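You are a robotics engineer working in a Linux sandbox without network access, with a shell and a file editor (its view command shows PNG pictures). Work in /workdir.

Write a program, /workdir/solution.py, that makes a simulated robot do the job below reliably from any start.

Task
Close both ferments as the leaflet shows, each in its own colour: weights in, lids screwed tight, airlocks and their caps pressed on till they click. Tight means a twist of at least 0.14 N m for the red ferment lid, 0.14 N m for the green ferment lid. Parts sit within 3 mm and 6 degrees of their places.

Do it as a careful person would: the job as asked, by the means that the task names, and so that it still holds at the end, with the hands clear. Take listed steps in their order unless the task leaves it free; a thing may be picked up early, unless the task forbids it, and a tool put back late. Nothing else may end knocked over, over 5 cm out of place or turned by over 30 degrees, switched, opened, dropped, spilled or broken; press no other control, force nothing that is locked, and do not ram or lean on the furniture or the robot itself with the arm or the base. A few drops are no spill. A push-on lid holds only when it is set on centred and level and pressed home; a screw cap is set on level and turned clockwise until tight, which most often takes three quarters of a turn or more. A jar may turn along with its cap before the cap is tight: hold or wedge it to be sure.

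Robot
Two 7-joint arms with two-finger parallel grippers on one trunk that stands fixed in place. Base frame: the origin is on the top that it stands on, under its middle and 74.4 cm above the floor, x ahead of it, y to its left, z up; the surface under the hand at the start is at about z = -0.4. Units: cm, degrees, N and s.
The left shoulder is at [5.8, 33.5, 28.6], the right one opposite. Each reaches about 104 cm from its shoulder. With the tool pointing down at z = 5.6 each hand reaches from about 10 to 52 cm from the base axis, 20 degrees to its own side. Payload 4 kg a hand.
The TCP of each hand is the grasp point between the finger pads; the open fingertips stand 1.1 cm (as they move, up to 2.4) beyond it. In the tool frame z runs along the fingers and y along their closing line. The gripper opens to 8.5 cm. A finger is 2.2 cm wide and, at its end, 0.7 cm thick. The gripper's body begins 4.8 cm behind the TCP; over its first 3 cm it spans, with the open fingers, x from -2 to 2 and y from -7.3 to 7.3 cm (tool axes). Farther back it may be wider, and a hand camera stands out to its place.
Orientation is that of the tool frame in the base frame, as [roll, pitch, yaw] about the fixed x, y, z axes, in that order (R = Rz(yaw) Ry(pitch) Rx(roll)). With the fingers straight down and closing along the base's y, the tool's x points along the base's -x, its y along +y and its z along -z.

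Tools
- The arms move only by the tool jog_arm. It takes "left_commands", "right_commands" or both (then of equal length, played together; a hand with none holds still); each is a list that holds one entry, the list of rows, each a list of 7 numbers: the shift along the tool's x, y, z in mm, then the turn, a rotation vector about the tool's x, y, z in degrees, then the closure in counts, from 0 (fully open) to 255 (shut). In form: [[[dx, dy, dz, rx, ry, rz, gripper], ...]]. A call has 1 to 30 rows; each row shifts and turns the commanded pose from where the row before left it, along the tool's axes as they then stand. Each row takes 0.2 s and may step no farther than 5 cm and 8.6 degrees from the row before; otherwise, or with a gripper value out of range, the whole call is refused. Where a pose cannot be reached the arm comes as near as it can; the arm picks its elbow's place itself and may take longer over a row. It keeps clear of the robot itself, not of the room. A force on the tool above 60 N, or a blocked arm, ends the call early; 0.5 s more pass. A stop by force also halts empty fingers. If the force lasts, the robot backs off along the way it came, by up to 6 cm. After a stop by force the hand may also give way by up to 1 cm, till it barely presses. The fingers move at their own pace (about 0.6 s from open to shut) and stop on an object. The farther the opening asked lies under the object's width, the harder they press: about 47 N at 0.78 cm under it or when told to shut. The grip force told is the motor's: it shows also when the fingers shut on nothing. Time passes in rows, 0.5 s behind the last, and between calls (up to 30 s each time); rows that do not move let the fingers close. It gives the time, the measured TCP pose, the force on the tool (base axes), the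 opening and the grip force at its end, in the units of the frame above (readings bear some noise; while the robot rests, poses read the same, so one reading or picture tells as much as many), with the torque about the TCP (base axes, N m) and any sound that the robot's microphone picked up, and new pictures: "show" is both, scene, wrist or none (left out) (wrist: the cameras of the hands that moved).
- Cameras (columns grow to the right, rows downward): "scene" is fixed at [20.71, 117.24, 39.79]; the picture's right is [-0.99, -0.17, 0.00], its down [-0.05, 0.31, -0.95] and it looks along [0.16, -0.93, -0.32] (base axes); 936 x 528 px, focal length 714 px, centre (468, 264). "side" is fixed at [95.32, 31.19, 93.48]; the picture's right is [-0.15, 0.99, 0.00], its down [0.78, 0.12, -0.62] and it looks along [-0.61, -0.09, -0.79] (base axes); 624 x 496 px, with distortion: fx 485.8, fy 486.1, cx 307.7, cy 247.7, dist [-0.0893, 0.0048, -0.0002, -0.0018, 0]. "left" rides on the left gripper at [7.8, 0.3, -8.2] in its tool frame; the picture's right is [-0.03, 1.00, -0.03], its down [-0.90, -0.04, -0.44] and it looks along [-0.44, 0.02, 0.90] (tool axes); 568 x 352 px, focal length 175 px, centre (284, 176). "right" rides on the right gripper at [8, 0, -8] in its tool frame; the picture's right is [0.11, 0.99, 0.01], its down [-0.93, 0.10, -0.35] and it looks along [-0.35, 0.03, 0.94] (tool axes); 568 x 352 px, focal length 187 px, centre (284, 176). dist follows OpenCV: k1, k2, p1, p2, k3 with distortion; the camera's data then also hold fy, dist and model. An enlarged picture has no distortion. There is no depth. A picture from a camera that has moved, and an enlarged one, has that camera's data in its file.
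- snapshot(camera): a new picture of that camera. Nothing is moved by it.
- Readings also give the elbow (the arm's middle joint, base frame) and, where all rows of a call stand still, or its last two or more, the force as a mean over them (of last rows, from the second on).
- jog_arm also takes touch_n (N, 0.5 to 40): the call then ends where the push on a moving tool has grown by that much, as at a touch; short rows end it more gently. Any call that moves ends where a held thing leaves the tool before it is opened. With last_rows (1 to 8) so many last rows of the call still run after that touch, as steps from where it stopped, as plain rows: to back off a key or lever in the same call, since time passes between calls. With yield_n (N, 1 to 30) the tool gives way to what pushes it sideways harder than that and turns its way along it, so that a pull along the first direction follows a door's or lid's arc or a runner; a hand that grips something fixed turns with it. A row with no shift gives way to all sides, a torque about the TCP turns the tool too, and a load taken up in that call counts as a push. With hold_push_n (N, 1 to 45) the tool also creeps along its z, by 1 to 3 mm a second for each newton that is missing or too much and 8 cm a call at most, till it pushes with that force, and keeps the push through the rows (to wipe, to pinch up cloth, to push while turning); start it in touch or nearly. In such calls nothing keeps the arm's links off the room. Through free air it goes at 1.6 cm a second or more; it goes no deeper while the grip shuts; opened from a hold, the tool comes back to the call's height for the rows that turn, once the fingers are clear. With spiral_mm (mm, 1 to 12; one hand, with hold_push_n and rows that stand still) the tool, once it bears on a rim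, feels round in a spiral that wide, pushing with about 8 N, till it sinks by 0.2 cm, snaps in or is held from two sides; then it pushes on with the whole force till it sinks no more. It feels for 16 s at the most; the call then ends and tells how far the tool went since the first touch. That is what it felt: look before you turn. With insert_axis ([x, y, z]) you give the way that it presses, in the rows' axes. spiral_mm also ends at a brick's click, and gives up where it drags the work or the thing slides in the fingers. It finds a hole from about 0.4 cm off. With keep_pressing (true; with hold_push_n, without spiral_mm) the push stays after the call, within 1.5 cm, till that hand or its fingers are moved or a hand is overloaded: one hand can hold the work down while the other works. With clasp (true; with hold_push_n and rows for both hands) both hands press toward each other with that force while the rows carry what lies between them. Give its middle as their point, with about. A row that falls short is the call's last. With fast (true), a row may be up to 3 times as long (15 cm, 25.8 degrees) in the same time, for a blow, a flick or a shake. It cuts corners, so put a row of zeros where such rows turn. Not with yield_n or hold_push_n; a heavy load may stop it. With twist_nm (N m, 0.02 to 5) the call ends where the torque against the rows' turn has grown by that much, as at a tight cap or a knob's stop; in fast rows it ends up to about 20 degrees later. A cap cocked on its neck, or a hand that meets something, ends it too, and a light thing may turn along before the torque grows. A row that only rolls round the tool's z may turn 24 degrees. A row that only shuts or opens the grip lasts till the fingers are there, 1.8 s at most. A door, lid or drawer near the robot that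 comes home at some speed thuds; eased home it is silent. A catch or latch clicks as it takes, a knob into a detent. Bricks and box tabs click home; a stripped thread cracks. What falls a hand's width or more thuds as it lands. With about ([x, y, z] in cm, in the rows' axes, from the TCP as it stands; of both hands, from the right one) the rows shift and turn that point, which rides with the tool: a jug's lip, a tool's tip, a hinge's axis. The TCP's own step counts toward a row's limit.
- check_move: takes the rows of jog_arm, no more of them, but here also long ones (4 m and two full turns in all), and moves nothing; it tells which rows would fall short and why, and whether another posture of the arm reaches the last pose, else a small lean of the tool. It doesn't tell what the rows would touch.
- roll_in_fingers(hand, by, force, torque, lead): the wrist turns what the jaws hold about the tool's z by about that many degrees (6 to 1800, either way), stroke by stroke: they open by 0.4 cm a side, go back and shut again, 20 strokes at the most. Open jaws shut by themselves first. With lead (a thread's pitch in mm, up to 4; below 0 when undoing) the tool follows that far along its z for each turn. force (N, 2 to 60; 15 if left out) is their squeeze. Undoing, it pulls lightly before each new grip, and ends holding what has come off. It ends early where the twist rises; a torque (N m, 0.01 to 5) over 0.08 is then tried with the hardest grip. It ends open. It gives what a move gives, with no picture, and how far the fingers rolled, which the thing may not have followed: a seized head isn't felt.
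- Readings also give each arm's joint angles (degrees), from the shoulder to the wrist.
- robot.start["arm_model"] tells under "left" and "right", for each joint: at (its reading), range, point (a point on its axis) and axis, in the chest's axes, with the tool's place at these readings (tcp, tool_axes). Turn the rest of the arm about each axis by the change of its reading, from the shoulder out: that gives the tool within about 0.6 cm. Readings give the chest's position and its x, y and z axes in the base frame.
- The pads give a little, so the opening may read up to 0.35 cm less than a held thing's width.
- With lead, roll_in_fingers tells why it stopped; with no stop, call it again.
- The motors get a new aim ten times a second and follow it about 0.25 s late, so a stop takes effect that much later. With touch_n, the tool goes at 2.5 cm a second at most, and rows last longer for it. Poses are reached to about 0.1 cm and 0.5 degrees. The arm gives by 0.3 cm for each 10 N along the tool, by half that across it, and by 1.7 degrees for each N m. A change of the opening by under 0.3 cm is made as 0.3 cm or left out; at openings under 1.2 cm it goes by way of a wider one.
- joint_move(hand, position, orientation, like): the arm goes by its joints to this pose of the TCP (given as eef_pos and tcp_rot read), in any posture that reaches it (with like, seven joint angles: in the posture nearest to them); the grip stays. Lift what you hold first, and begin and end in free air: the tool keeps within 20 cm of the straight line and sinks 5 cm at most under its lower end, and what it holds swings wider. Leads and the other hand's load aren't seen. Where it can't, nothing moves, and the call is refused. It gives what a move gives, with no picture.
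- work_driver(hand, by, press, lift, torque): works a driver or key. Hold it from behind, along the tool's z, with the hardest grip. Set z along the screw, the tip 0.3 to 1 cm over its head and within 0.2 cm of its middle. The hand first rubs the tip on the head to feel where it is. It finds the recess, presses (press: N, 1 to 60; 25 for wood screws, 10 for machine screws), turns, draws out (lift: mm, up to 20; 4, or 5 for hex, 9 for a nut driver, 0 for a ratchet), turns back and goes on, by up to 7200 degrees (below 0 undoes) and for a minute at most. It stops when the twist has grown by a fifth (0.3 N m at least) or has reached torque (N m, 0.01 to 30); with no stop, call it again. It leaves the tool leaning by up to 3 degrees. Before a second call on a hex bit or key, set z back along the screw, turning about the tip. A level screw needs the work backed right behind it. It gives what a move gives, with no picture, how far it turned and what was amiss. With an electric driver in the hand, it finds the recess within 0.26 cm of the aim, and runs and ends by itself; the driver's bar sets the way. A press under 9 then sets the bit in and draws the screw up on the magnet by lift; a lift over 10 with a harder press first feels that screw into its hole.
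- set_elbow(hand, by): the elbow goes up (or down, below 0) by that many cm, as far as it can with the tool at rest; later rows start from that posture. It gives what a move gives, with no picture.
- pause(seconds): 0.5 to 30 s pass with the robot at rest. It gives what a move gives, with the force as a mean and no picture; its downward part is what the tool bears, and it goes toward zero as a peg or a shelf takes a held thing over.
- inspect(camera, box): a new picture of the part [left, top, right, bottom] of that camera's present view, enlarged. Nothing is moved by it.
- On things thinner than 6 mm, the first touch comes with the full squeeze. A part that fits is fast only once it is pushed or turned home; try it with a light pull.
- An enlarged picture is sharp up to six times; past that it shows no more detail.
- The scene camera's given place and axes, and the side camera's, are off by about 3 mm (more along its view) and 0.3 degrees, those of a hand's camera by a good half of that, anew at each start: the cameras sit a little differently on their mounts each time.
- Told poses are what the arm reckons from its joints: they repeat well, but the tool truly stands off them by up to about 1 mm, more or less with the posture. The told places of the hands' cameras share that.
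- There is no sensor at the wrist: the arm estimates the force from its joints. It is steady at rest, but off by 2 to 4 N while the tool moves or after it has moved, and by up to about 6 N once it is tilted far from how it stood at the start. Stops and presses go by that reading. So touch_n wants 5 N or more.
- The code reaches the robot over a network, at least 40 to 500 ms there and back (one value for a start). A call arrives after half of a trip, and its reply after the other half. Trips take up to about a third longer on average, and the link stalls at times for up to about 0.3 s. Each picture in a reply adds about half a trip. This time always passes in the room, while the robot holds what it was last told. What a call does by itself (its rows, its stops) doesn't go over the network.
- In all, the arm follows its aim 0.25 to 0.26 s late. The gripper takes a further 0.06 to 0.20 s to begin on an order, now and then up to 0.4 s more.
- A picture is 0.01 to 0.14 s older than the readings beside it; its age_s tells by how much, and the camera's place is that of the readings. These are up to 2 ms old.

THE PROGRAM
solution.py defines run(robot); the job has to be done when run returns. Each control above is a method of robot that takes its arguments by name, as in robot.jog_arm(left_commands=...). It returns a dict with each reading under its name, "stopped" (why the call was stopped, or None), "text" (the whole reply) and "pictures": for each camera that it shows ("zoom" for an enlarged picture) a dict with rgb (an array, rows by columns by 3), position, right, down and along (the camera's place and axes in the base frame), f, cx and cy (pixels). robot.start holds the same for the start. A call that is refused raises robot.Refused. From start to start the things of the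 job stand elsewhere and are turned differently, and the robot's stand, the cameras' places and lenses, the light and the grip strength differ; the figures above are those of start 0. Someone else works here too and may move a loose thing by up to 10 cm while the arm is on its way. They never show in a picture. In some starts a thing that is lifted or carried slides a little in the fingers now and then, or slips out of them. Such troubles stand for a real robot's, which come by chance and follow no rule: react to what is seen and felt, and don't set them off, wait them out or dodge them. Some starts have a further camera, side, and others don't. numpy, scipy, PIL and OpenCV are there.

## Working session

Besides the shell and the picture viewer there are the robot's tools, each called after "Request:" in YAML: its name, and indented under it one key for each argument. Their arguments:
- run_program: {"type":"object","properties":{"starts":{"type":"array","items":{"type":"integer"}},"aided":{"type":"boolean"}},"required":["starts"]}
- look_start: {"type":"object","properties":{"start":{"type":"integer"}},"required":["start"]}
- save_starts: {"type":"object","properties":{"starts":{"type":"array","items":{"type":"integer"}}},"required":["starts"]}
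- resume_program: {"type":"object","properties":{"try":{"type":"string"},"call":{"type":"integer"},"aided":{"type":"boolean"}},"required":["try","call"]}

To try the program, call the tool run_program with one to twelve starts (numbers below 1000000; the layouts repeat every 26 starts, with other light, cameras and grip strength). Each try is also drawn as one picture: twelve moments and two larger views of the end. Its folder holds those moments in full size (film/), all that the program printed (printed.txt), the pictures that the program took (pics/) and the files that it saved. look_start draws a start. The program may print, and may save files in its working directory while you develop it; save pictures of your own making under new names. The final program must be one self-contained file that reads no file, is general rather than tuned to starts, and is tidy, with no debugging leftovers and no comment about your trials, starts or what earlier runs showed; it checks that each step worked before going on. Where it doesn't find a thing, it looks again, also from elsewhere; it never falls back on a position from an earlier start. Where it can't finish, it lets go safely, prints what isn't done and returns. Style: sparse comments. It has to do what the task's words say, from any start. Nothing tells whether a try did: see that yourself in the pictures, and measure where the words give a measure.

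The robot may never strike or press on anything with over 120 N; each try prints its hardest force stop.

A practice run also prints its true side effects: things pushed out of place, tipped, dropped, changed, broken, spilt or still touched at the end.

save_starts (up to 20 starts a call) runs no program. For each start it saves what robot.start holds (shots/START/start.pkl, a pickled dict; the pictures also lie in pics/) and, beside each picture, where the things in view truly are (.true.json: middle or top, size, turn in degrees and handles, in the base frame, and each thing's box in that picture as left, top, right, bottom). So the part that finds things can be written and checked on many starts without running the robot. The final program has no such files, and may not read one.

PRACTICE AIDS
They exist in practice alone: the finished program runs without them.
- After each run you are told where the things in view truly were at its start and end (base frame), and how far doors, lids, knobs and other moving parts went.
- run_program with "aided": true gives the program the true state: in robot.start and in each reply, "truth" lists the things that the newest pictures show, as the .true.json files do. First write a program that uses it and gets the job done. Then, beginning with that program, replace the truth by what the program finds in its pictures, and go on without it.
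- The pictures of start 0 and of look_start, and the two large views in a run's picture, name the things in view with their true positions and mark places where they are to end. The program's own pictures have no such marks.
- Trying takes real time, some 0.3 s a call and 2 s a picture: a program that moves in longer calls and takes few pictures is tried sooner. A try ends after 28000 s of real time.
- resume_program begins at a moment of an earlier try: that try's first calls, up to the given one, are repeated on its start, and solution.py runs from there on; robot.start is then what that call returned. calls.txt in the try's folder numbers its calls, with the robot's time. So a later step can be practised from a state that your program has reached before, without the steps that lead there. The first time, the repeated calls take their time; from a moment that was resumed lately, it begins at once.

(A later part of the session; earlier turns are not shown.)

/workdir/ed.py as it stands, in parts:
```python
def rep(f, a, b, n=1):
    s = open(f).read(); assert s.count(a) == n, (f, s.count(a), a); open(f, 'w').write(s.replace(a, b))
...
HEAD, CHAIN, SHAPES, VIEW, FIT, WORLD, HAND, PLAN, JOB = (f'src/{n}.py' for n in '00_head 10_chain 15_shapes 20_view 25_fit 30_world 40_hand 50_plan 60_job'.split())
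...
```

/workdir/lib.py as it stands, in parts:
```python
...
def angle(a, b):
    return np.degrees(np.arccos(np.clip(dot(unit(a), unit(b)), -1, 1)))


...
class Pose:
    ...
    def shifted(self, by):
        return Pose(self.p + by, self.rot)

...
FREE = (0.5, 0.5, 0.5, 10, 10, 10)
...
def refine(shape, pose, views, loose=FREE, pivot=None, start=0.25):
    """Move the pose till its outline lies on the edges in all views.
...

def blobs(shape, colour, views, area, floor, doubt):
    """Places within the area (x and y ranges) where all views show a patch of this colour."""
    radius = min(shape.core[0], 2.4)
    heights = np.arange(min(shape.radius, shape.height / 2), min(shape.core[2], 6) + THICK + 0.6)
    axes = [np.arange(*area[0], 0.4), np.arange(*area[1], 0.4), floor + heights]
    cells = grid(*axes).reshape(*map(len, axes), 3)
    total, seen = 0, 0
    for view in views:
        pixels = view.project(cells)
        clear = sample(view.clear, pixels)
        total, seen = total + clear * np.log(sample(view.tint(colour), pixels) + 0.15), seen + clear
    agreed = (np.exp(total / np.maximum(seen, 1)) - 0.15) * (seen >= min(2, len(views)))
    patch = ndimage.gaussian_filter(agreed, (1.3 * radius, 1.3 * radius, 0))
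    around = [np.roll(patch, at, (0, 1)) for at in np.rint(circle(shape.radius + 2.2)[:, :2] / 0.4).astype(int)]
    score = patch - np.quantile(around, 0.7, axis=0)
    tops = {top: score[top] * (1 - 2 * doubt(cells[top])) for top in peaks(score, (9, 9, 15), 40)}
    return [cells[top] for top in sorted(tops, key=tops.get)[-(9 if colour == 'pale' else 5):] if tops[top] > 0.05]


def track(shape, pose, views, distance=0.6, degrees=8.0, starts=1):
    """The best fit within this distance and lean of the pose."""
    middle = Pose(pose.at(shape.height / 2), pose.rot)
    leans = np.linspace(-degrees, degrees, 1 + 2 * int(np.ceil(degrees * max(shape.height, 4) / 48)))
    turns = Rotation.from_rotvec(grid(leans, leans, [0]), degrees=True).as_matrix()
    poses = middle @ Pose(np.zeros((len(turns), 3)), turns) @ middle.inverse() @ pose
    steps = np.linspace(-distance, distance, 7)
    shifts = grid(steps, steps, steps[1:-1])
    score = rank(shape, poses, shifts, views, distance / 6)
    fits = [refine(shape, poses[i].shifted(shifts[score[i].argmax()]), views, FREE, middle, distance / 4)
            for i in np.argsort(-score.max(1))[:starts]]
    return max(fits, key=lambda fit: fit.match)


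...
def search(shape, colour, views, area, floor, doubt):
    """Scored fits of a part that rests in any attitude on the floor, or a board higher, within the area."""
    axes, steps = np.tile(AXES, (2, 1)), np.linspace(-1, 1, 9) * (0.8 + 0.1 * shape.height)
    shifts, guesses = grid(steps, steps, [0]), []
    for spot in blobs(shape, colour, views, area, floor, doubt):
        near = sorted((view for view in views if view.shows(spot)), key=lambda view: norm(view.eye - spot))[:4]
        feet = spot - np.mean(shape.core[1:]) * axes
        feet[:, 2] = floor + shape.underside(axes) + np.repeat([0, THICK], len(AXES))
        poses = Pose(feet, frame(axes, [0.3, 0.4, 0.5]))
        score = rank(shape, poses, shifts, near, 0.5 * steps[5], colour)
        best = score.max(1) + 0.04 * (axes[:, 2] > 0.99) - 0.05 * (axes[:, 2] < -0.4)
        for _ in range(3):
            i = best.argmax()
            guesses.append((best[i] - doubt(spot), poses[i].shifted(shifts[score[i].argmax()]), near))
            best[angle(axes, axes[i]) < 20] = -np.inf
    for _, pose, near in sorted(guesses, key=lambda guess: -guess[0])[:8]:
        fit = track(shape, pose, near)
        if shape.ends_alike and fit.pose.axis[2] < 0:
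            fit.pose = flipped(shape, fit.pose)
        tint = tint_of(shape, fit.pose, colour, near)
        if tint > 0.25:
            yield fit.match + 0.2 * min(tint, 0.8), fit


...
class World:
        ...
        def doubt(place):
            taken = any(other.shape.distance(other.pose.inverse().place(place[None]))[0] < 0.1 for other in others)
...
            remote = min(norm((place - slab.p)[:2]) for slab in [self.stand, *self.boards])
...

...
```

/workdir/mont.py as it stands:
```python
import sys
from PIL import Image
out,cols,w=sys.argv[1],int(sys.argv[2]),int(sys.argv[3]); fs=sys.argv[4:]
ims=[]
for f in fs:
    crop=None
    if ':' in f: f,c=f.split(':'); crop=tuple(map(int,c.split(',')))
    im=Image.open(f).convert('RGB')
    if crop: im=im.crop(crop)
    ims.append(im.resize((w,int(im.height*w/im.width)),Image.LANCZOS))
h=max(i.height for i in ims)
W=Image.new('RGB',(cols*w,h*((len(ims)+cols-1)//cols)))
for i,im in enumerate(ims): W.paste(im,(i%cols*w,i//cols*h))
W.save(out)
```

```bash
cd /workdir && cat dev/t_conf.py && cat ed.py 2>/dev/null || cat tmp/ed.py; cat e py; ls runs | tail -30; cat src/30_world.py
```

```text
import sys; sys.path.insert(0,'dev')
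from t_seek import *
rng=np.random.default_rng(0); last=None; j=object.__new__(Job); n=0; t0=time.time()
_o=lib.openness; O=[]
def op(*a): O.append(round(float(_o(*a)),2)); return O[-1]
lib.openness=op
for r in fits(sys.argv[1]):
    if not r['tag'].startswith(('seek','loc')) or len(sys.argv)>2 and r['shape'] not in sys.argv[2:]: continue
    if r['tag'].startswith('seek'): last=r; continue
    j.world=w=world_of(r); p=w.parts[r['part'].split()[0],r['shape']]; S=p.shape
    if last and last['part']==r['part'] and 0<r['n']-last['n']<14 and not (r['shape'] in('jar','cap','bell') and abs(r['pose'].axis[2])<.5): p.pose=last['pose']; how='hunt'
    else: m=Pose(r['pose'].at(S.height/2),r['pose'].rot); p.pose=m@Pose(rng.uniform(-.35,.35,3),turn(rng.normal(size=3)*[1,1,0],rng.uniform(0,38) if S.height<3 else 6))@m.inverse()@r['pose']; how=''
    O.clear(); ok=j.confirm(p,r['views']); t=truth_of(r,p,r['pose']); e=p.middle-t['centre']; a=angle(p.pose.axis,UP); n+=1
    if not ok or norm(e)>.3 or abs(a-t['tilt'])>3 or O and abs(O[0])<.25: print(r['run'],r['n'],r['shape'],how,ok,e,round(a),t['tilt'],O,flush=True)
print(n,(time.time()-t0)/n)
def rep(f, a, b, n=1):
    s = open(f).read(); assert s.count(a) == n, (f, s.count(a), a); open(f, 'w').write(s.replace(a, b))
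def block(f, start, end, new):
    s = open(f).read(); assert s.count(start) == 1, (f, s.count(start), start); i = s.index(start); j = s.index(end, i + 1) if end else len(s)
    open(f, 'w').write(s[:i] + new + s[j:])
HEAD, CHAIN, SHAPES, VIEW, FIT, WORLD, HAND, PLAN, JOB = (f'src/{n}.py' for n in '00_head 10_chain 15_shapes 20_view 25_fit 30_world 40_hand 50_plan 60_job'.split())
DBG = 'dev/debug.py'
#!/bin/bash
cd /workdir; PYTHONPATH=. python3 tmp/e.py && ./py dev/lint.py
#!/bin/bash
cd /workdir; rm -f tmp/a.png; python3 -c "
import glob
open('lib.py','w').write('\n\n\n'.join(open(f).read().strip('\n') for f in sorted(glob.glob('src/*.py')))+'\n')"
PYTHONPATH=$PYTHONPATH:/workdir exec python3 "$@"
010_start10
010_start14
010_start15
010_start18
010_start33
010_start37
011_start0
011_start10
012_start10
013_start10
013_start13
014_start10
015_start10
016_start10
017_start0
017_start16
017_start17
018_start1
018_start16
018_start17
019_start19
019_start3
019_start8
020_start2
020_start4
020_start5
020_start7
020_start8
020_start9
021_start8
# ---------------------------------------------------------------- what is where

BENCH = ((4, 64), (-76, 76))
COLOURS = ('red', 'green')
# Each kind of part: what carries it, the height of its foot on that, and how far it slides in.
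SEATS = {
    'jar': (None, 0.2, 1.9),
    'weight': ('jar', 7.83, 3.67),
    'lid': ('jar', 10.22, 1.28),
    'airlock': ('lid', 0.78, 1.22),
    'bell': ('airlock', 3.22, 5.28),
    'cap': ('airlock', 7.67, 0.83),
}


@dataclass(eq=False)
class Part:
    kind: str
    ferment: str
    pose: Pose = None
    fitted: bool = False
    astray: bool = False
    tries: int = 0
    false_places: list = field(default_factory=list)

    @property
    def shape(self):
        return SHAPES[self.kind]

    @property
    def colour(self):
        return 'pale' if self.kind in ('weight', 'bell') else self.ferment

    @property
    def entry(self):
        return SEATS[self.kind][2]

    @property
    def middle(self):
        return self.pose.at(self.shape.height / 2)

    @property
    def lies_either_way(self):
        """Whether its ends can't be told apart from above."""
        return self.kind in ('jar', 'bell', 'cap') and abs(self.pose.axis[2]) < 0.5

    def __str__(self):
        return f"{self.ferment} ferment's {self.kind}"


class World:
    """The table, the stand, the boards, the parts, and all other things as a field of distances."""

    CELL, CORNER, SIZE = 0.7, np.array([-10, -95, -3]), (140, 272, 60)

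    def __init__(self, shoulders):
        self.parts = {(colour, kind): Part(kind, colour) for kind in SHAPES for colour in COLOURS}
        self.posts = [(Round([(7, -2, 1), (5.5, 0, top[2] + 6)]), Pose(at_height(top, 0))) for top in shoulders]
        self.posts.append((Round([(9, -2, 14), (5, 0, 70)]), ORIGIN))
        self.table, self.stand, self.boards = 0, None, []
        self.sockets = {}
        self.clutter = np.full(self.SIZE, 50, np.float32)

    def ring(self, colour):
        return self.stand @ self.sockets[colour][0]

    def carrier(self, part):
        return self.parts.get((part.ferment, SEATS[part.kind][0]))

    def stack(self, colour):
        return [part for part in self.parts.values() if part.fitted and part.ferment == colour]

    def seat(self, part):
        carrier = self.carrier(part)
        return (carrier.pose if carrier else self.ring(part.ferment)) @ Pose(SEATS[part.kind][1] * UP)

    def read_furniture(self, views):
        stands = find_slabs(STAND, views, BENCH, (-0.9, 0.1), 3)
        if not stands or stands[0].match < 0.4:
            raise Setback('the stand is not in sight')

        def redder_first(stand):
            labels = np.array([(stand @ place).place(LABEL) for place, _ in STAND.sockets])
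            hues = [sample(view.hues()[0], view.project(labels)).mean(1) for view in views if view.shows(labels).all()]
            return sum(first - second for first, second in hues)

        ways = [stands[0].pose @ Pose(np.zeros(3), turn(UP, yaw)) for yaw in (0, 180)]
        ways[1] = ways[1].shifted(ways[0].place(RING_MIDDLE)[0] - ways[1].place(RING_MIDDLE)[0])
        self.stand = refine(STAND, max(ways, key=lambda way: abs(redder_first(way))), views, LEVEL).pose
        self.sockets = dict(zip(COLOURS, STAND.sockets[::1 if redder_first(self.stand) > 0 else -1]))
        self.table = self.stand.p[2]
        self.boards = []
        for fit in find_slabs(BOARD, views, BENCH, [self.table], 7):
            apart = all(norm(fit.pose.p - slab.p) > 12 for slab in [self.stand, *self.boards])
            if apart and fit.match > 0.45 and tint_of(BOARD, fit.pose, 'pale', views) < 0.3:
                self.boards.append(Pose(at_height(fit.pose.p, self.table), fit.pose.rot))
        del self.boards[len(COLOURS):]
        for part in self.parts.values():
            if part.fitted:
                part.pose = self.seat(part)

    def perches(self):
        """The tops of what is on the stand, where a falling part may come to rest."""
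        for colour in COLOURS:
            tops = [part.pose.at(part.shape.height) for part in self.stack(colour)]
            yield max([self.ring(colour).at(RING.height), *tops], key=lambda top: top[2])

    def sinking(self, shape, pose):
        """How deep a part at this pose would be in the table or a board."""
        under = at_height(pose.at(shape.height / 2), self.table + THICK / 2)
        on_board = any(BOARD.distance(board.inverse().place(under[None]))[0] < -0.5 for board in self.boards)
        return self.table + on_board * THICK * (abs(pose.axis[2]) > 0.95) + shape.underside(pose.axis) - pose.p[2]

    def seek(self, part, views, area=BENCH):
        """Search these views for a loose part, away from where the others are."""
        shape, others = part.shape, [other for other in self.parts.values() if other.pose and other is not part]

        def doubt(place):
            taken = any(other.shape.distance(other.pose.inverse().place(place[None]))[0] < 0.1 for other in others)
            refuted = sum(norm(place - false) < 2 for false in part.false_places)
            remote = min(norm((place - slab.p)[:2]) for slab in [self.stand, *self.boards])
            return taken + 0.12 * refuted + 0.015 * max(remote - 20, 0) * (not part.tries)

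        def merit(result):
            score, fit = result
            overturned = fit.pose.axis[2] < -0.2 and area is BENCH and not part.tries
            unlikely = overturned + ramp(self.sinking(shape, fit.pose), 0.4, 1.2)
            return score - doubt(fit.pose.at(shape.height / 2)) - 0.2 * unlikely

        zones = [(area, self.table)]
        if part.tries:
            zones += [(top[:2, None] + [-5, 5], top[2] - THICK) for top in self.perches()]
        results = [result for zone in zones for result in search(shape, part.colour, views, *zone, doubt)]
        return max(results, key=merit)[1] if results else None

    def read_parts(self, views):
        loose = [part for part in self.parts.values() if not part.fitted]
        for part in loose:
            part.pose = None
        for kind in ('lid', 'weight', 'cap', 'jar', 'airlock', 'bell'):
            pair = [part for part in loose if part.kind == kind]
            for part in pair:
                fit = self.seek(part, views)
                part.pose = fit.pose if fit and fit.match > 0.75 * part.shape.sure else None
            if len(pair) == 2 and all(part.colour == 'pale' and part.pose for part in pair):
                first, second = pair
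                if (first.pose.p - second.pose.p) @ (self.ring(first.ferment).p - self.ring(second.ferment).p) < 0:
                    first.pose, second.pose = second.pose, first.pose
        for part in loose:
            part.astray = not part.pose or part.pose.axis[2] < -0.2

    def read_clutter(self, points):
        self.clutter[:] = 50
        points = points[points[:, 2] > self.table + 1]
        points = points[self.gaps(points, floor=False) > 2]
        cells = np.rint((points - self.CORNER) / self.CELL).astype(int)
        cells = cells[((cells >= 0) & (cells < self.SIZE)).all(1)]
        counts = np.zeros(self.SIZE, np.float32)
        np.add.at(counts, tuple(cells.T), 1)
        solid = (counts > 0) & (27 * ndimage.uniform_filter(counts, 3) > 5.5)
        levels = np.arange(self.SIZE[2])
        tops = ndimage.grey_closing((solid * levels).max(2), (3, 9))
        self.clutter = np.float32(ndimage.distance_transform_edt(levels >= tops[..., None] + (tops[..., None] > 0),
                                                                 self.CELL))

    def gaps(self, points, without=(), floor=True):
        """The distance from each point to the nearest thing, as far as 6 cm."""
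        flat = points.reshape(-1, 3)
        cells = (flat - self.CORNER) / self.CELL
        gaps = np.minimum(ndimage.map_coordinates(self.clutter, cells.T, order=1, mode='nearest'), 6)
        if floor:
            gaps = np.minimum(gaps, flat[:, 2] - self.table)
        bodies = [(part.shape, part.pose) for part in self.parts.values() if part.pose and part not in without]
        bodies += [(STAND, self.stand)] * bool(self.stand) + [(BOARD, board) for board in self.boards]
        for shape, pose in bodies + self.posts:
            corners = pose.place(shape.cloud)
            near = ((flat > corners.min(0) - 6) & (flat < corners.max(0) + 6)).all(1)
            gaps[near] = np.minimum(gaps[near], shape.distance(pose.inverse().place(flat[near])))
        return gaps.reshape(points.shape[:-1])

    def hides(self, points, eyes, without):
        """Which points lie behind other parts, for each of the eyes."""
        hidden = np.zeros((len(eyes), len(points)), bool)
        for part in self.parts.values():
            if part.pose and part not in without:
                into = part.pose.inverse()
                hidden |= part.shape.hides(into.place(points), into.place(eyes)[:, None], part.shape.body)
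        return hidden
```

```bash
cd /workdir && cat src/00_head.py src/15_shapes.py src/20_view.py
```

```text
"""Close two small ferments: jars into the stand, then weights, lids, airlocks, bells and caps.

Every part is a body of revolution, found by fitting its outline in the hand cameras.
Lengths are in cm and angles in degrees. A part's pose is its foot (the middle of its
underside) and its axis (which points up once it is fitted).
"""
import contextlib
import functools
import itertools
import re
from dataclasses import dataclass, field

import cv2
import numpy as np
from scipy import ndimage
from scipy.spatial.transform import Rotation

X, Y, UP = np.eye(3)


class Setback(Exception):
    """A step did not work; it may be tried again after a new look."""


class Dropped(Setback):
    """The held part has left the fingers."""


class Lost(Setback):
    """The stand, or what is on it, is not where it was."""


def norm(v):
    return np.linalg.norm(v, axis=-1)


def unit(v):
    v = np.asarray(v, float)
    return v / np.maximum(norm(v), 1e-9)[..., None]


def dot(a, b):
    return np.einsum('...i,...i->...', a, b)


def angle(a, b):
    return np.degrees(np.arccos(np.clip(dot(unit(a), unit(b)), -1, 1)))


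def turn(axis, degrees):
    return Rotation.from_rotvec(unit(axis) * np.radians(degrees)[..., None]).as_matrix()


def direction(tilt, azimuth):
    """Unit vectors that lean by tilt from the vertical toward azimuth."""
    t, a = np.broadcast_arrays(np.radians(tilt), np.radians(azimuth))
    return np.stack([np.sin(t) * np.cos(a), np.sin(t) * np.sin(a), np.cos(t)], -1)


def bearing(v):
    return np.degrees(np.arctan2(v[..., 1], v[..., 0]))


def wrap(degrees):
    return (degrees + 180) % 360 - 180


def frame(z, x):
    """Axes (as columns) with this z, and with x as near to the given one as can be."""
    z = unit(z)
    y = unit(np.cross(z, x))
    return np.stack(np.broadcast_arrays(np.cross(y, z), y, z), -1)


def any_frame(z):
    return frame(z, X if abs(z[2]) > 0.7 else UP)


def swing(a, b):
    """The least rotation that takes direction a to b."""
    return turn(np.cross(a, b), angle(a, b))


def at_height(point, z):
    return np.array([point[0], point[1], z])


def grid(*axes):
    return np.stack(np.meshgrid(*axes, indexing='ij'), -1).reshape(-1, len(axes)).astype(float)


def circle(radius, height=0.0, count=16):
    return radius * direction(90, np.arange(count) * 360 / count) + height * UP


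@dataclass
class Pose:
    """A place and axes (as columns); both may carry leading batch dimensions."""
    p: np.ndarray
    rot: np.ndarray = field(default_factory=lambda: np.eye(3))

    def __post_init__(self):
        batch = np.broadcast_shapes(self.p.shape[:-1], self.rot.shape[:-2])
        self.p, self.rot = np.broadcast_to(self.p, batch + (3,)), np.broadcast_to(self.rot, batch + (3, 3))

    @property
    def axis(self):
        return self.rot[..., 2]

    @property
    def flat(self):
        return Pose(self.p.reshape(-1, 3), self.rot.reshape(-1, 3, 3))

    def at(self, height):
        return self.p + height * self.axis

    def shifted(self, by):
        return Pose(self.p + by, self.rot)

    def advanced(self, by):
        return Pose(self.at(by), self.rot)

    def spun(self, degrees):
        return Pose(self.p, self.rot @ turn(UP, degrees))

    def place(self, points):
        return self.p[..., None, :] + points @ self.rot.swapaxes(-1, -2)

    def inverse(self):
        rot = self.rot.swapaxes(-1, -2)
        return Pose(-dot(rot, self.p[..., None, :]), rot)

    def near(self, other, distance, degrees):
        spin = Rotation.from_matrix(self.rot.T @ other.rot).magnitude()
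        return norm(self.p - other.p) < distance and np.degrees(spin) < degrees

    def __matmul__(self, other):
        return Pose(self.p + dot(self.rot, other.p[..., None, :]), self.rot @ other.rot)

    def __getitem__(self, index):
        return Pose(self.p[index], self.rot[index])


ORIGIN = Pose(np.zeros(3))
DOWN = frame(-UP, X)
# ---------------------------------------------------------------- the parts' shapes

class Round:
    """A body of revolution.

    body, core (which shows the colour) and opaque are cylinders (radius, low, high);
    rings (radius, height) are the circles that show as edges, inner ones only through the bore in its foot;
    sure is the share of its outline that has to be found for it to count as seen.
    """

    def __init__(self, body, rings=((1, 0),), core=None, opaque=None, sure=0.55, bore=0, inner=()):
        self.body, self.core, self.sure, self.bore = np.array(body), core or body[0], sure, bore
        self.ends_alike = len(body) == 1
        self.flip = self.core[1] + self.core[2]
        self.opaque = np.array(opaque or body) + [-0.1, 0.1, -0.15]
        self.radius, self.height = self.body[:, 0].max(), self.body[:, 2].max()
        circles = [circle(r, h, int(12 + 8 * r)) for r, h in (*inner, *rings)]
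        self.inner_count = sum(map(len, circles[:len(inner)]))
        self.ring_points = np.vstack(circles)
        self.ring_steps = np.vstack([np.cross(UP, c) * 2 * np.pi / len(c) for c in circles])
        walls = []
        for r, low, high in body:
            heights, step = np.linspace(low, high, int(2 + 1.3 * (high - low)), endpoint=False, retstep=True)
            walls += [(r, side, h + step / 2, step) for h in heights for side in (1, -1)]
        self.walls = np.array(walls)
        self.cloud = np.vstack([circle(r, h, 12) for r, low, high in body
                                for h in np.linspace(low, high, int(2 + (high - low) / 2))])
        r, low, high = self.core
        self.inside = np.vstack([circle(0.7 * r, low + share * (high - low), 5) for share in (0.1, 0.5, 0.9)])

    def hides(self, points, eye, cylinders=None):
        """Whether the body lies between these points and the eye, all in its own frame."""
        ray = eye - points + 1e-6
        hidden = False
        for r, low, high in self.opaque if cylinders is None else cylinders:
            a, b = (low - points[..., 2]) / ray[..., 2], (high - points[..., 2]) / ray[..., 2]
            first, last = np.maximum(np.minimum(a, b), 0), np.minimum(np.maximum(a, b), 1)
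            t = np.clip(-dot(points[..., :2], ray[..., :2]) / dot(ray[..., :2], ray[..., :2]), first, last)
            hidden = hidden | (last > first) & (norm(points[..., :2] + t[..., None] * ray[..., :2]) < r)
        return hidden

    def outline(self, pose, eye):
        """Points on the edges, the step along the edge at each, and which of them face the eye."""
        facing = Pose(pose.p, frame(pose.axis, eye - pose.p))
        eye = facing.inverse().place(eye[None])
        r, side, h, step = self.walls.T
        cos = np.minimum(r / eye[..., 0], 1)
        wall = np.stack(np.broadcast_arrays(r * cos, side * r * np.sqrt(1 - cos ** 2), h), -1)
        rings = np.broadcast_to(self.ring_points, wall.shape[:-2] + self.ring_points.shape)
        points = np.concatenate([rings, wall], -2)
        steps = np.vstack([self.ring_steps, np.outer(step, UP)])
        shown, inner = ~self.hides(points, eye), points[..., :self.inner_count, :]
        crossing = inner + (eye - inner) * inner[..., 2:] / (inner[..., 2:] - np.minimum(eye[..., 2:], 0))
        shown[..., :self.inner_count] = norm(crossing) < self.bore
        return facing.place(points), steps @ facing.rot.swapaxes(-1, -2), shown

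    def distance(self, points):
        """Signed distance of points in the body's frame."""
        radial, nearest = norm(points[..., :2]), np.inf
        for r, low, high in self.body:
            out, over = radial - r, np.abs(points[..., 2] - (low + high) / 2) - (high - low) / 2
            gap = np.hypot(np.maximum(out, 0), np.maximum(over, 0)) + np.minimum(np.maximum(out, over), 0)
            nearest = np.minimum(nearest, gap)
        return nearest

    def underside(self, axis):
        """How far the lowest point lies below the foot."""
        rise = axis[..., 2, None]
        r, low, high = self.body.T
        return (r * np.sqrt(np.maximum(1 - rise ** 2, 0)) - np.minimum(low * rise, high * rise)).max(-1)


class Wire:
    """Straight edges, each given by its two ends."""

    def __init__(self, lines, spacing=1.0):
        lines = [np.linspace(a, b, 2 + int(norm(np.subtract(b, a)) / spacing)) for a, b in lines]
        self.steps = np.vstack([np.diff(line, axis=0) for line in lines])
        self.points = np.vstack([line[1:] for line in lines]) - self.steps / 2

    def outline(self, pose, eye):
        return pose.place(self.points), self.steps @ pose.rot.swapaxes(-1, -2), np.ones(len(self.points), bool)


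class Slab(Wire):
    """A flat block with sockets (x, y, shape) standing on it."""

    def __init__(self, length, width, sockets):
        self.half = np.array([length, width, THICK]) / 2
        self.sockets = [(Pose(np.array([x, y, THICK])), shape) for x, y, shape in sockets]
        corners = np.array([[1, 1, 2], [-1, 1, 2], [-1, -1, 2], [1, -1, 2], [1, 1, 2]])
        self.cloud = corners * self.half
        self.inside = grid([-0.8, -0.3, 0.3, 0.8], [-0.8, 0, 0.8], [2]) * self.half
        super().__init__(itertools.pairwise(corners * (self.half - 0.04)))

    def outline(self, pose, eye):
        pieces = [super().outline(pose, eye)] + [shape.outline(pose @ place, eye) for place, shape in self.sockets]
        return tuple(np.concatenate(column) for column in zip(*pieces))

    def distance(self, points):
        out = np.abs(points - self.half * UP) - self.half
        nearest = norm(np.maximum(out, 0)) + np.minimum(out.max(-1), 0)
        for place, shape in self.sockets:
            nearest = np.minimum(nearest, shape.distance(points - place.p))
        return nearest


PADS = Wire([np.multiply(line, [1, side, 1]) for side in (1, -1) for line in (
    [(-1.108, 4.307, -2.0), (-1.108, 4.307, 0.3)], [(-0.5, 4.307, 1.224), (0.5, 4.307, 1.224)],
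    [(0.97, 4.45, 1.075), (0.97, 4.85, 1.075)], [(1.1, 4.979, -0.2), (1.1, 4.979, 0.5)])], 0.1)
THICK = 1.2
RING = Round([(4.1, 0, 2.1)], [(4.08, 2.1), (3.3, 2.1), (4.1, 0)])
HOLDER = Round([(1.1, 0, 1.2)], [(1.1, 1.2), (0.55, 1.2), (1.1, 0)])
STAND = Slab(22.4, 11, [(-5.6, 0.4, RING), (5.6, 0.4, RING)])
RING_MIDDLE = np.array([[0, 0.4, 0]])
LABEL = grid(np.linspace(-2.9, 2.9, 20), [-5.6, -5.2, -4.8], [0])
BOARD = Slab(25, 18, [(-0.54, 4.7, HOLDER)])
JAR_IN_RING = Round([(4.1, 0, 2.1), (3.0, 2.1, 9.5), (2.64, 10.0, 11.5)],
                    [(4.08, 2.1), (4.1, 0), (2.64, 11.5), (2.38, 11.5), (2.7, 7.84)],
                    opaque=[(4.1, 0, 2.1), (3.0, 0, 7.8)], sure=0.35)
PATCH = Round([(12, 0, 3)], [(3, 0), (9, 0)])
SHAPES = {
    'jar': Round([(3.0, 0.5, 9.5), (2.64, 10.0, 11.5), (2.7, 0, 7.8)],
                 [(2.64, 11.5), (2.38, 11.5), (2.7, 7.84), (1.67, 7.58), (1.67, 0.35), (2.33, 0.35)],
                 core=(2.2, 1, 7.2), opaque=[(2.6, 1, 6.7), (1.67, 0.35, 7.6)], sure=0.35),
    'weight': Round([(2.15, 0, 1.2), (0.69, 1.2, 2.8)],
                    [(2.12, 1.07), (2.09, 0.13), (0.68, 2.69), (0.69, 1.28)],
                    opaque=[(2.15, 0.1, 1.2), (0.69, 1.2, 2.8)]),
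    'lid': Round([(3.05, 0, 1.6), (0.9, 1.6, 2.0)],
                 [(3.03, 1.58), (3.05, 0), (2.75, 0), (0.9, 1.97), (0.9, 1.6)],
                 bore=2.72, inner=[(2.75, 1.4), (0.92, 1.2)]),
    'airlock': Round([(0.45, 0, 2.9), (1.6, 2.9, 8.5)],
                     [(1.6, 8.5), (1.43, 8.5), (1.6, 2.9), (1.62, 5.0), (1.62, 5.6), (0.73, 1.3), (0.3, 0)],
                     core=(1.6, 2.9, 8.5), sure=0.45),
    'bell': Round([(1.05, 0, 3.8)], [(1.04, 3.76), (1.05, 0.01), (0.88, 0)], bore=0.9),
    'cap': Round([(1.91, 0, 1.3)], [(1.85, 1.27), (1.92, 0.97), (1.92, 0), (1.66, 0)], bore=1.65,
                 inner=[(1.66, 1.1)]),
}
# ---------------------------------------------------------------- pictures

def blur(image, sigma):
    return cv2.GaussianBlur(np.asarray(image, np.float32), (0, 0), sigma)


def sample(image, pixels):
    """Interpolate the image at (column, row) pairs; zero outside it."""
    flat = np.asarray(pixels, np.float32).reshape(-1, 2)
    rows = np.zeros((len(flat) // 1024 + 1, 1024, 2), np.float32)
    rows.reshape(-1, 2)[:len(flat)] = flat
    values = cv2.remap(image, rows, None, cv2.INTER_LINEAR)
    return values.reshape(-1, *image.shape[2:])[:len(flat)].reshape(pixels.shape[:-1] + image.shape[2:])


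def ramp(value, low, high):
    return np.clip((value - low) / (high - low), 0, 1)


def camera_of(picture):
    axes = np.transpose([picture['right'], picture['down'], picture['along']])
    return Pose(np.array(picture['position']), Rotation.from_matrix(axes).as_matrix())


class View:
    """A picture with its camera."""

    def __init__(self, picture, correction=ORIGIN):
        self.rgb = np.asarray(picture['rgb'])
        self.camera = camera_of(picture) @ correction
        self.eye, self.axes = self.camera.p, self.camera.rot.T
        self.f = picture['f']
        self.centre = np.array([picture['cx'], picture['cy']]) - 0.5
        self.clear = np.pad(np.ones(np.array(self.rgb.shape[:2]) - 6, np.uint8), 3)
        self._tints = {}

    def project(self, points):
        local = (points - self.eye) @ self.axes.T
        return self.f * local[..., :2] / np.maximum(local[..., 2:], 0.5) + self.centre

    def scale(self, point):
        """Pixels to the cm at that point."""
        return self.f / np.maximum((point - self.eye) @ self.axes[2], 0.5)

    def shows(self, points):
        return sample(self.clear, self.project(points)) > 0

    def hide(self, cloud):
        hull = cv2.convexHull(self.project(cloud).astype(np.int32))
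        cv2.fillConvexPoly(self.clear, hull, 0)
        cv2.polylines(self.clear, [hull], True, 0, int(4 + self.f / 60))

    def trace(self, shape, pose):
        """The shape's outline: its points, their pixels, normals and visible lengths in cm."""
        points, steps, facing = shape.outline(pose, self.eye)
        pixels = self.project(points)
        along = (self.project(points + 0.01 * steps) - pixels) * 100
        return points, pixels, unit(along[..., ::-1] * [1, -1]), facing * norm(along) / self.scale(points)

    def tensor(self):
        smooth = blur(self.rgb, 0.8)
        gx, gy = (cv2.Sobel(smooth, -1, i, 1 - i, scale=1 / 8) for i in (1, 0))
        xx, yy = dot(gx, gx), dot(gy, gy)
        return np.dstack([xx - yy, 2 * dot(gx, gy), xx + yy])

    def grain(self):
        return float(np.median(self.tensor[::4, ::4, 2]))

    def edges(self, pixels, spread):
        """At these pixels, the edge direction as (cos, sin) of the doubled angle, fading where there is no edge,
        and the mask."""
        spread, flat, size = max(spread, 0.7), pixels.reshape(-1, 2), self.clear.shape[::-1]
        low = np.clip([axis.min() - 3 * spread for axis in flat.T], 0, np.subtract(size, 2)).astype(np.int16)
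        high = np.clip([axis.max() + 3 * spread for axis in flat.T], low + 2, size).astype(np.int16)
        window = np.s_[low[1]:high[1], low[0]:high[0]]
        tensor = blur(self.tensor[window], spread)
        tensor /= tensor[..., 2:] + 2 * self.grain + 8 / spread
        tensor[..., 2] = 1
        return sample(tensor * self.clear[window][..., None], pixels - low)

    def hues(self):
        """For each pixel, how much redder than wood it is, and how blue."""
        r, g, b = cv2.split(np.log(blur(self.rgb, 1.5) + 10))
        blue = b - (r + g) / 2
        return r - g + 0.35 * blue - 0.05, blue

    def tint(self, colour):
        """How much each pixel looks red, green or pale."""
        if colour not in self._tints:
            hue, blue = self.hues()
            if colour == 'red':
                likeness = ramp(hue, 0.1, 0.35)
            elif colour == 'green':
                likeness = ramp(-hue, 0.17, 0.35) * ramp(-blue, 0, 0.12)
            else:
                wood = np.median(blue[::4, ::4][hue[::4, ::4] > -0.1])
                likeness = ramp(blue, min(wood + 0.03, -0.2), -0.05) * ramp(np.abs(hue + 0.1), 0.3, 0.2)
            self._tints[colour] = np.float32(likeness)
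        return self._tints[colour]


def stitch(tiles):
    """Join overlapping enlargements of one view, evening out their exposure."""
    centres = np.array([[tile['cx'], tile['cy']] for tile in tiles])
    centre = centres.max(0)
    rows, columns = tiles[0]['rgb'].shape[:2]
    size = tuple((np.ptp(centres, axis=0) + [columns, rows]).astype(int))
    feather = np.float32(np.outer(np.bartlett(rows) + 1e-3, np.bartlett(columns) + 1e-3))
    total, weight = np.zeros((*size[::-1], 3), np.float32), np.zeros(size[::-1], np.float32)
    for tile, shift in zip(tiles, centre - centres):
        move = np.c_[np.eye(2), shift]
        rgb = cv2.warpAffine(np.float32(tile['rgb']), move, size, flags=cv2.INTER_CUBIC,
                             borderMode=cv2.BORDER_REPLICATE)
        share = cv2.warpAffine(feather, move, size)
        both = (share > 0) & (weight > 0)
        if both.any():
            rgb *= (total[both] / weight[both, None]).mean(0) / np.maximum(rgb[both].mean(0), 1)
        total += rgb * share[..., None]
        weight += share
    rgb = np.maximum(total, 0) / np.maximum(weight, 1e-9)[..., None]
    return dict(tiles[-1], rgb=np.float16(rgb), cx=centre[0], cy=centre[1])
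```

```bash
cd /workdir && cat > tmp/e.py <<'EOF'
from ed import *
rep(FIT, """    fits = [refine(shape, poses[i].shifted(shifts[score[i].argmax()]), views, FREE, middle, distance / 4)
            for i in np.argsort(-score.max(1))[:starts]]
""", """    fits = [refine(shape, poses[i].shifted(shifts[score[i].argmax()]), views, FREE, middle, distance / 4)
            for i in distinct_best(score.max(1), poses.axis, starts, 0.5 * degrees)]
""")
rep(FIT, """        for _ in range(3):
            i = best.argmax()
            guesses.append((best[i] - doubt(spot), poses[i].shifted(shifts[score[i].argmax()]), near))
            best[angle(axes, axes[i]) < 20] = -np.inf
""", """        guesses += [(best[i] - doubt(spot), poses[i].shifted(shifts[score[i].argmax()]), near)
                    for i in distinct_best(best, axes, 3, 20)]
""")
rep(FIT, """def blobs(shape""", """def distinct_best(scores, axes, count, degrees):
    \"\"\"Indices of the best scores whose axes lie at least so far apart.\"\"\"
    for _ in range(count):
        i = scores.argmax()
        yield i
        scores = scores - 10 * (angle(axes, axes[i]) < degrees)


def blobs(shape""")
EOF
./e; (./py dev/t_conf.py '020*' > tmp/c1.txt 2>&1 &  sleep 2; python3 dev/t_conf.py '01[89]*' > tmp/c2.txt 2>&1; wait); cat tmp/c1.txt tmp/c2.txt
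```

```text
unused: [] long: [] lines 1862
020_start2 613 cap  False [ 0.31  0.29 -0.29] 176 0 []
020_start5 182 weight hunt False [12.4   0.55  0.62] 1 0 []
85 0.4976999142590691
018_start17 536 cap  True [-0.14  0.12 -0.03] 153 31 []
019_start19 416 weight  True [-0.1  -0.07 -0.07] 95 92 []
019_start19 921 cap hunt True [-0.03  0.17 -0.24] 172 180 [0.07]
019_start19 1033 lid hunt False [-0.07  0.15 -1.25] 14 180 []
019_start3 849 cap hunt True [ 12.47 -35.2   -6.02] 176 0 [0.6]
019_start3 852 cap hunt True [ 12.38 -35.16  -6.26] 178 0 [0.86]
019_start3 875 cap hunt True [ 12.39 -35.16  -6.32] 174 0 [0.62]
019_start3 879 cap hunt True [ 12.38 -35.17  -6.21] 178 0 [0.83]
019_start3 913 cap  False [-0.92 -1.34  1.05] 113 180 []
019_start3 932 cap hunt True [ 0.09 -0.06  0.33] 177 180 [0.21]
019_start3 934 cap hunt True [-0.05  0.04 -0.12] 177 180 [0.4]
019_start3 964 cap  False [-0.62 -1.22  1.04] 112 180 []
019_start3 977 cap hunt True [ 0.16  0.1  -0.09] 166 180 [0.23]
019_start3 979 cap hunt True [0.07 0.08 0.08] 176 180 [0.29]
019_start8 252 jar hunt False [  2.04 -13.25   1.53] 20 101 []
019_start8 551 weight  False [34.45 60.91 -8.88] 38 0 []
114 0.49944277813560084
```

```bash
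cd /workdir && cat lg.sh; ./lg.sh runs/020_start2 220 v | grep -n -i "cap" | head -40; cat dev/debug.py
```

```text
#!/bin/bash
# lg.sh rundir [width] [v]  (v: with jog lines)
cat runs/$1/log.txt | grep -v '^  File\|^    [a-z~^]\|^ *[~^]*$' | { [ -n "$3" ] && cat || grep -v '^       \[' ; } | sed "s/; the commanded pose.*got//; s/ ([a-z]* hand): the force on the tool changed by as much as was asked/ TOUCH/; s/ferment's //; s/{'touch_n': \([0-9]*\)}/t\1/; s/  */ /g" | cut -c1-${2:-220}
import os, traceback
cv2.setNumThreads(1)
_J = {'fits': []}
def _name(p): return {'jar': {'red': 'chilli jar', 'green': 'gherkin jar'}[p.ferment], 'weight': 'pickle weight', 'bell': 'airlock bell', 'lid': p.ferment + ' ferment lid', 'airlock': p.ferment + ' airlock', 'cap': p.ferment + ' airlock cap'}[p.kind]
def _true(p, pose=None):
    pose = pose or p.pose; ts = _J['robot'].truth.get(_name(p))
    return min(ts, key=lambda t: norm(pose.at(p.shape.height / 2) - t['centre'])) if ts and pose else None
def _err(p, pose=None):
    pose = pose or p.pose; t = _true(p, pose)
    if pose is None: return 'NONE'
    m = pose.at(p.shape.height / 2)
    with np.printoptions(precision=2, suppress=True):
        return f'at {m} tilt {angle(pose.axis, UP):.1f}' + (f" err {m - t['centre']} true tilt {t['tilt']}" if t else '')
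_refine = refine
def refine(shape, pose, views, *a, **k):
    f = _refine(shape, pose, views, *a, **k); _J.setdefault('fits', []).append((shape, f, views)); del _J['fits'][:-6]; return f
def _crop(v, shape, pose, size=300):
    P, px, n, l = v.trace(shape, pose); lo, hi = px.min(0), px.max(0); c = (lo + hi) / 2; h = (hi - lo).max() * .62; k = size / 2 / h
    im = cv2.warpAffine(np.clip(v.rgb, 0, 255).astype(np.uint8)[..., ::-1].copy(), np.c_[np.eye(2) * k, size / 2 - k * c], (size, size), flags=cv2.INTER_CUBIC)
    for q in px[(l > 0) & v.shows(P)]: cv2.circle(im, tuple(int(round(x * 16)) for x in (q - c) * k + size / 2), 16, (255, 0, 0), -1, cv2.LINE_AA, 4)
    return im
def _draw(tag, pose=None):
    shape, f, views = _J['fits'][-1]; views = _J.pop('views', views); os.makedirs('dbg', exist_ok=True); n = _J['robot'].n
    h = _J.get('hand'); name = [k for k, s in SHAPES.items() if s is shape]
    with open('fits.pkl', 'ab') as o: pickle.dump(dict(tag=tag, n=n, shape=name and name[0], pose=_plain(pose or f.pose), prior=_plain(_J.pop('prior', None)), tool=h and _plain(h.pose), match=f.match, part=str(_J.get('part')), truth=dict(_J['robot'].truth),
        views=[dict(rgb=cv2.imencode('.png', np.uint8(np.clip(v.rgb, 0, 255)))[1], clear=cv2.imencode('.png', v.clear)[1], position=v.eye, right=v.axes[0], down=v.axes[1], along=v.axes[2], f=v.f, cx=v.centre[0] + .5, cy=v.centre[1] + .5) for v in views]), o)
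    for i, v in enumerate(views):
        im = _crop(v, shape, pose or f.pose)
        for c, w in (((0, 0, 0), 3), ((255, 255, 255), 1)): cv2.putText(im, f'{n} {tag}', (2, 14), 0, .5, c, w)
        cv2.imwrite(f'dbg/{n:04d}_{tag}_{i}.png', im)
def _ms(n): return 'm ' + ' '.join(f'{f.match:.2f}' for _, f, _ in _J['fits'][-n:])
def _hook(cls, name, after=None, before=None):
    f = getattr(cls, name)
    def g(self, *a, **k):
        if before: before(self, *a, **k)
        try: r = f(self, *a, **k)
        except Setback as e:
            if after and name in ('jog', 'check_carrier', 'check_load'): after(self, 'EXC', *a, **k)
            raise
        if after: after(self, r, *a, **k)
        return r
    setattr(cls, name, g)
def _t(): return f"[{_J['robot'].n} {_J['job'].readings['clock']:.0f}s]"
def _jog(h, r, steps, **k):
    ex = [x for x in h.readings['text'].split('\n') if not x.startswith(('left_', 'right_', 'chest', 'clock')) and 'joints allow' not in x and x.strip()]
    if k or r or ex or not np.any(steps): print('      ', _t(), h.side[0], len(steps), {a: b for a, b in k.items() if a != 'insert_axis'} or '', h.pose.p, 'F', h.read('contact_force'), 'Mz', float(h.read('moment')[2]), 'w', h.width, float(h.read('gripper_force')), 'j7', int(h.read('joint angles')[6]), ex or '', *(['short', float(_J['job'].shortfall(h))] if h.part and k else []))
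_hook(Hand, 'jog', _jog)
_hook(Hand, 'swing_to', before=lambda h, g, q: h.pose.near(g, .1, 1) or print('   SWING', _t(), h.pose.p, g.p, q, h.read('joint angles')))
_hook(Hand, 'calibrate', lambda h, r: print('calib', h.side, h.correction.p, _ms(1)))
def _sv(j, r):
    print(_t(), 'survey table', j.world.table, 'stand', j.world.stand.p, len(j.world.boards))
    for p in j.world.parts.values():
        t = _true(p)
        if not t or norm(p.middle - t['centre']) > .5 or abs(angle(p.pose.axis, UP) - t['tilt']) > 6: print('  ', p, _err(p))
_hook(Job, 'survey', _sv)
def _cf(j, r, p, views): print('   confirm', _t(), r, _J.pop('tr', ''), _ms(3), _err(p), _J.pop('open', '')); _J['views'] = views; _draw('loc-' + p.kind, p.pose if r else None)
_hook(Job, 'confirm', _cf, lambda *a: _J.update(fits=[], tr=[]))
_hook(Job, 'tell_ends', lambda j, r, h, p: print('   ends', _t(), _err(p), _J.pop('tr', '')), lambda *a: _J.update(tr=[]))
_track = track
def track(*a, **k):
    f = _track(*a, **k); _J['tr'] = (_J.get('tr', []) + [round(float(f.match), 2)])[-2:]; return f
_hook(Job, 'hunt', lambda j, r, p: print('   HUNT', _t(), p, _err(p)))
def _sk(w, f, p, views, area=None):
    if area is None: return
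    print('   seek', f and (_err(p, f.pose), round(float(f.match), 2)), [(t['centre'], t['tilt']) for t in _J['robot'].truth.get(_name(p), [])])
    _J['fits'].append((p.shape, f or Fit(p.pose, 0), views)); _J.update(part=p, prior=p.pose); _draw('seek-' + p.kind)
_hook(World, 'seek', _sk)
def _cl(j, r, h): d = _J['held'].inverse() @ h.held; print('   load', _t(), r or '', _ms(3), 'moved', h.held.p - _J['held'].p, angle(d.axis, UP), _err(h.part, h.load)); _draw('held-' + h.part.kind, h.load)
_hook(Job, 'check_load', _cl, lambda j, h: _J.update(held=h.held, hand=h, prior=h.load))
def _cc(j, r, h, p, hover): c = j.world.carrier(p); print('   carrier', _t(), r or '', _ms(2), 'moved', j.world.seat(p).p - _J['seat'].p, _err(c) if c else ''); _draw('for-' + p.kind)
_hook(Job, 'check_carrier', _cc, lambda j, h, p, hv: _J.update(seat=j.world.seat(p)))
def _ap(j, k, p): print('   pick', _t(), k.hand.side, 'cost', k.cost, 'lean', angle(k.grasp.held.axis, -UP), 'tooltilt', angle(k.tool.axis, -UP), 'open', k.opening, 'STAGE' if k.rest else '', k.hand.read('joint angles').round())
_hook(Job, 'approach', _ap)
_hook(Job, 'take', lambda j, k, p: print('   taken', _ms(1)))
def _ft(j, r, p):
    c = j.world.carrier(p); t = _true(p); u = _true(c) if c else None
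    if t and (u or not c):
        base = np.array(u['centre']) - c.shape.height / 2 * UP if c else j.world.ring(p.ferment).p
        print('   DONE', _t(), 'true foot on carrier', np.array(t['centre']) - p.shape.height / 2 * UP - base, 'tilt', t['tilt'], 'yaw', t['yaw'], u and u['yaw'])
_hook(Job, 'fit', _ft, lambda j, p: (print(_t(), f'{time.time() - _J["t0"]:.0f}r', '==', p), _save(j), _J.update(part=p)))
def _save(j):
    import gzip
    with gzip.open(f"state_{_J['robot'].n}.pkl", 'wb', 1) as f: pickle.dump(_plain({'world': j.world, 'hands': j.hands, 'readings': {k: v for k, v in j.readings.items() if k != 'pictures'}}), f)
def _plain(o):
    if isinstance(o, (list, tuple)): return type(o)(map(_plain, o))
    if isinstance(o, dict): return {k: _plain(v) for k, v in o.items()}
    if isinstance(o, np.ndarray) and o.size > 1e6: return np.float16(np.minimum(o, 7))
    if type(o).__name__ in globals() and hasattr(o, '__dict__'): return {'__cls': type(o).__name__, **{k: _plain(v) for k, v in vars(o).items() if k not in ('robot', 'readings', 'other')}}
    return o
def _rich(o):
    if isinstance(o, (list, tuple)): return type(o)(map(_rich, o))
    if isinstance(o, np.ndarray) and o.dtype == np.float16: return np.float32(o)
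    if isinstance(o, dict):
        d = {k: _rich(v) for k, v in o.items()}
        if '__cls' not in d: return d
        r = object.__new__(globals()[d.pop('__cls')]); vars(r).update(d); return r
    return o
def _restore(robot, fn):
    import gzip
    d = _rich(pickle.load(gzip.open(fn))); first = pickle.load(open(os.path.dirname(fn) + '/first.pkl', 'rb'))
    now, robot.start = robot.start, first; j = Job(robot); j.readings.update(d['readings']); j.readings.update(now); j.world = d['world']
    for h, g in zip(j.hands, d['hands']): vars(h).update(vars(g))
    j.lost = False; j.surveys = 1; robot.n = int(fn.split('_')[-1][:-4]); return j
_open = openness
def openness(s, p, vs):
    r = _open(s, p, vs); _J['open'] = f'open {r:.2f} ' + _ms(2)
    if abs(p.axis[2]) < .5: print('   end', _J.pop('open')); _draw('end', p)
    return r
def _cs(j, r, h, p): print('   seated', _t(), r, _ms(1), p.pose.p - j.world.seat(p).p); _draw('in-' + p.kind)
_hook(Job, 'is_seated', _cs)
def _tg(j, r, h, p): print('   tight', _t(), np.array(r), 'turned', (_J['rel'] - _rel(j, p) - 200) % 360 + 200 if _true(p) else '')
def _rel(j, p): return _true(p) and _true(p)['yaw'] - _true(j.world.carrier(p))['yaw']
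_hook(Job, 'tighten', _tg, lambda j, h, p: _true(p) and print('   wound', (_J['rel'] - _rel(j, p) - 200) % 360 + 200))
_hook(Job, 'screw_on', None, lambda j, h, t: _J.update(rel=_rel(j, h.part)))
def run(robot):
    _J['t0'] = time.time(); _J['robot'] = robot if hasattr(type(robot), 'replay') else Rec(robot); _J['job'] = _restore(_J['robot'], RESUME) if 'RESUME' in globals() else Job(_J['robot']); pickle.dump(_J['robot'].start, open('first.pkl', 'wb'))
    try: _J['job'].run()
    except (Exception, SystemExit): print('CRASH', traceback.format_exc().replace('\n', '\n>'))
    print(_t(), 'END', time.time() - _J['t0'])cat: runs/runs/020_start2/log.txt: No such file or directory
```

```bash
cd /workdir && ./lg.sh 020_start2 220 | tail -32; ls runs/020_start2/dbg | tail -30; python3 mont.py tmp/a.png 4 300 runs/020_start2/dbg/061* runs/020_start2/dbg/062*
```

```text
[537 842s] 1385r == red cap
 confirm [543 859s] True [0.84] m 0.58 0.84 0.84 at [28.2 38.19 1.94] tilt 0.0 err [0.1 0.09 0.14] true tilt 0 open -0.15 m 0.58 0.84
 pick [544 864s] left cost 4.05 lean 20.00 tooltilt 20.00 open 6.02 STAGE [-30. 29. -22. 118. 10. 56. -12.]
 taken m 0.79
 load [552 872s] m 0.71 0.84 0.82 moved [ 0.05 -0.01 0.04] 0.39 at [28.27 38.16 6.89] tilt 0.4 err [0.17 0.06 0.09] true tilt 1
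 confirm [563 890s] True [0.85] m 0.50 0.84 0.83 at [35.25 17.2 2.01] tilt 0.0 err [ 0.05 -0.1 0.21] true tilt 0 open -0.23 m 0.50 0.84
 pick [564 892s] left cost 0.25 lean 0.00 tooltilt 0.00 open 6.02 [ 26. 20. -3. 123. 2. 37. -1.]
 taken m 0.76
 carrier [575 905s] m 0.85 0.85 moved [0.02 0. 0.01] at [23.56 -9.13 16.71] tilt 0.1 err [ 0.06 -0.03 0.01] true tilt 0
 load [577 907s] m 0.50 0.78 0.77 moved [-0.01 -0.01 0.17] 0.43 at [23.56 -9.15 23.99] tilt 0.4 err [ 0.06 -0.05 -0.01] true tilt 0
 DONE [585 920s] true foot on carrier [0. 0. 7.7] tilt 0 yaw -104.00 42.00
[585 920s] 1506r == green cap
 confirm [592 938s] True [0.77] m 0.53 0.76 0.78 at [ 24.15 -36.31 1.82] tilt 0.0 err [ 0.05 -0.01 0.02] true tilt 0 open 0.13 m 0.53 0.76
 pick [593 943s] right cost 3.90 lean 20.00 tooltilt 20.00 open 6.02 STAGE [-28. 24. -20. 126. 7. 51. -12.]
 taken m 0.80
 load [601 952s] m 0.81 0.82 0.82 moved [ 0.03 -0. 0.02] 0.21 at [ 24.19 -36.26 6.86] tilt 0.2 err [ 0.09 0.04 -0.04] true tilt 0
 confirm [611 967s] True [0.78] m 0.76 0.57 0.78 at [ 43.24 -32.83 0.78] tilt 176.3 err [ 0.04 -0.03 0.18] true tilt 0 open 0.21 m 0.57 0.78
 confirm [613 974s] False [0.54] m 0.53 0.54 0.55 at [ 43.24 -32.83 0.78] tilt 176.3 err [ 0.04 -0.03 0.18] true tilt 0 
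Setback: the green cap is not where it was.
 seek ('at [ 43.19 -32.84 0.96] tilt 3.9 err [-0.01 -0.04 0.36] true tilt 0', 0.82) [([43.2, -32.8, 0.6], 0)]
 HUNT [623 988s] green cap at [ 43.19 -32.84 0.96] tilt 3.9 err [-0.01 -0.04 0.36] true tilt 0
[623 988s] 1602r == green cap
 confirm [627 993s] True [0.8] m 0.57 0.81 0.78 at [ 43.23 -32.89 0.73] tilt 0.0 err [ 0.03 -0.09 0.13] true tilt 0 open 0.13 m 0.57 0.81
 pick [628 994s] right cost 0.27 lean 0.00 tooltilt 0.00 open 6.02 [ -1. 26. -1. 117. 1. 38. -31.]
 taken m 0.75
 carrier [639 1008s] m 0.86 0.86 moved [-0.01 0.02 0.05] at [ 27.97 -19.36 16.67] tilt 0.1 err [-0.03 0.04 -0.03] true tilt 0
 load [641 1010s] m 0.48 0.75 0.76 moved [ 0.04 -0. 0.03] 0.53 at [ 27.99 -19.32 24.02] tilt 0.3 err [0.09 0.08 0.02] true tilt 0
 DONE [648 1021s] true foot on carrier [0. 0. 7.7] tilt 0 yaw 95.00 90.00
 seated [654 1027s] True m 0.84 [-0.07 0.06 0.01]
 seated [660 1033s] True m 0.83 [-0.01 0.08 0.02]
Both ferments are closed.
[663 1041s] END 1680.75
0537_in-bell_0.png
0537_in-bell_1.png
0543_loc-cap_0.png
0543_loc-cap_1.png
0552_held-cap_0.png
0563_loc-cap_0.png
0563_loc-cap_1.png
0575_for-cap_0.png
0575_for-cap_1.png
0577_held-cap_0.png
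0592_loc-cap_0.png
0592_loc-cap_1.png
0601_held-cap_0.png
0611_loc-cap_0.png
0611_loc-cap_1.png
0613_loc-cap_0.png
0613_loc-cap_1.png
0613_loc-cap_2.png
0623_seek-cap_0.png
0623_seek-cap_1.png
0623_seek-cap_2.png
0627_loc-cap_0.png
0627_loc-cap_1.png
0639_for-cap_0.png
0639_for-cap_1.png
0641_held-cap_0.png
0654_in-cap_0.png
0654_in-cap_1.png
0660_in-cap_0.png
0660_in-cap_1.png
```

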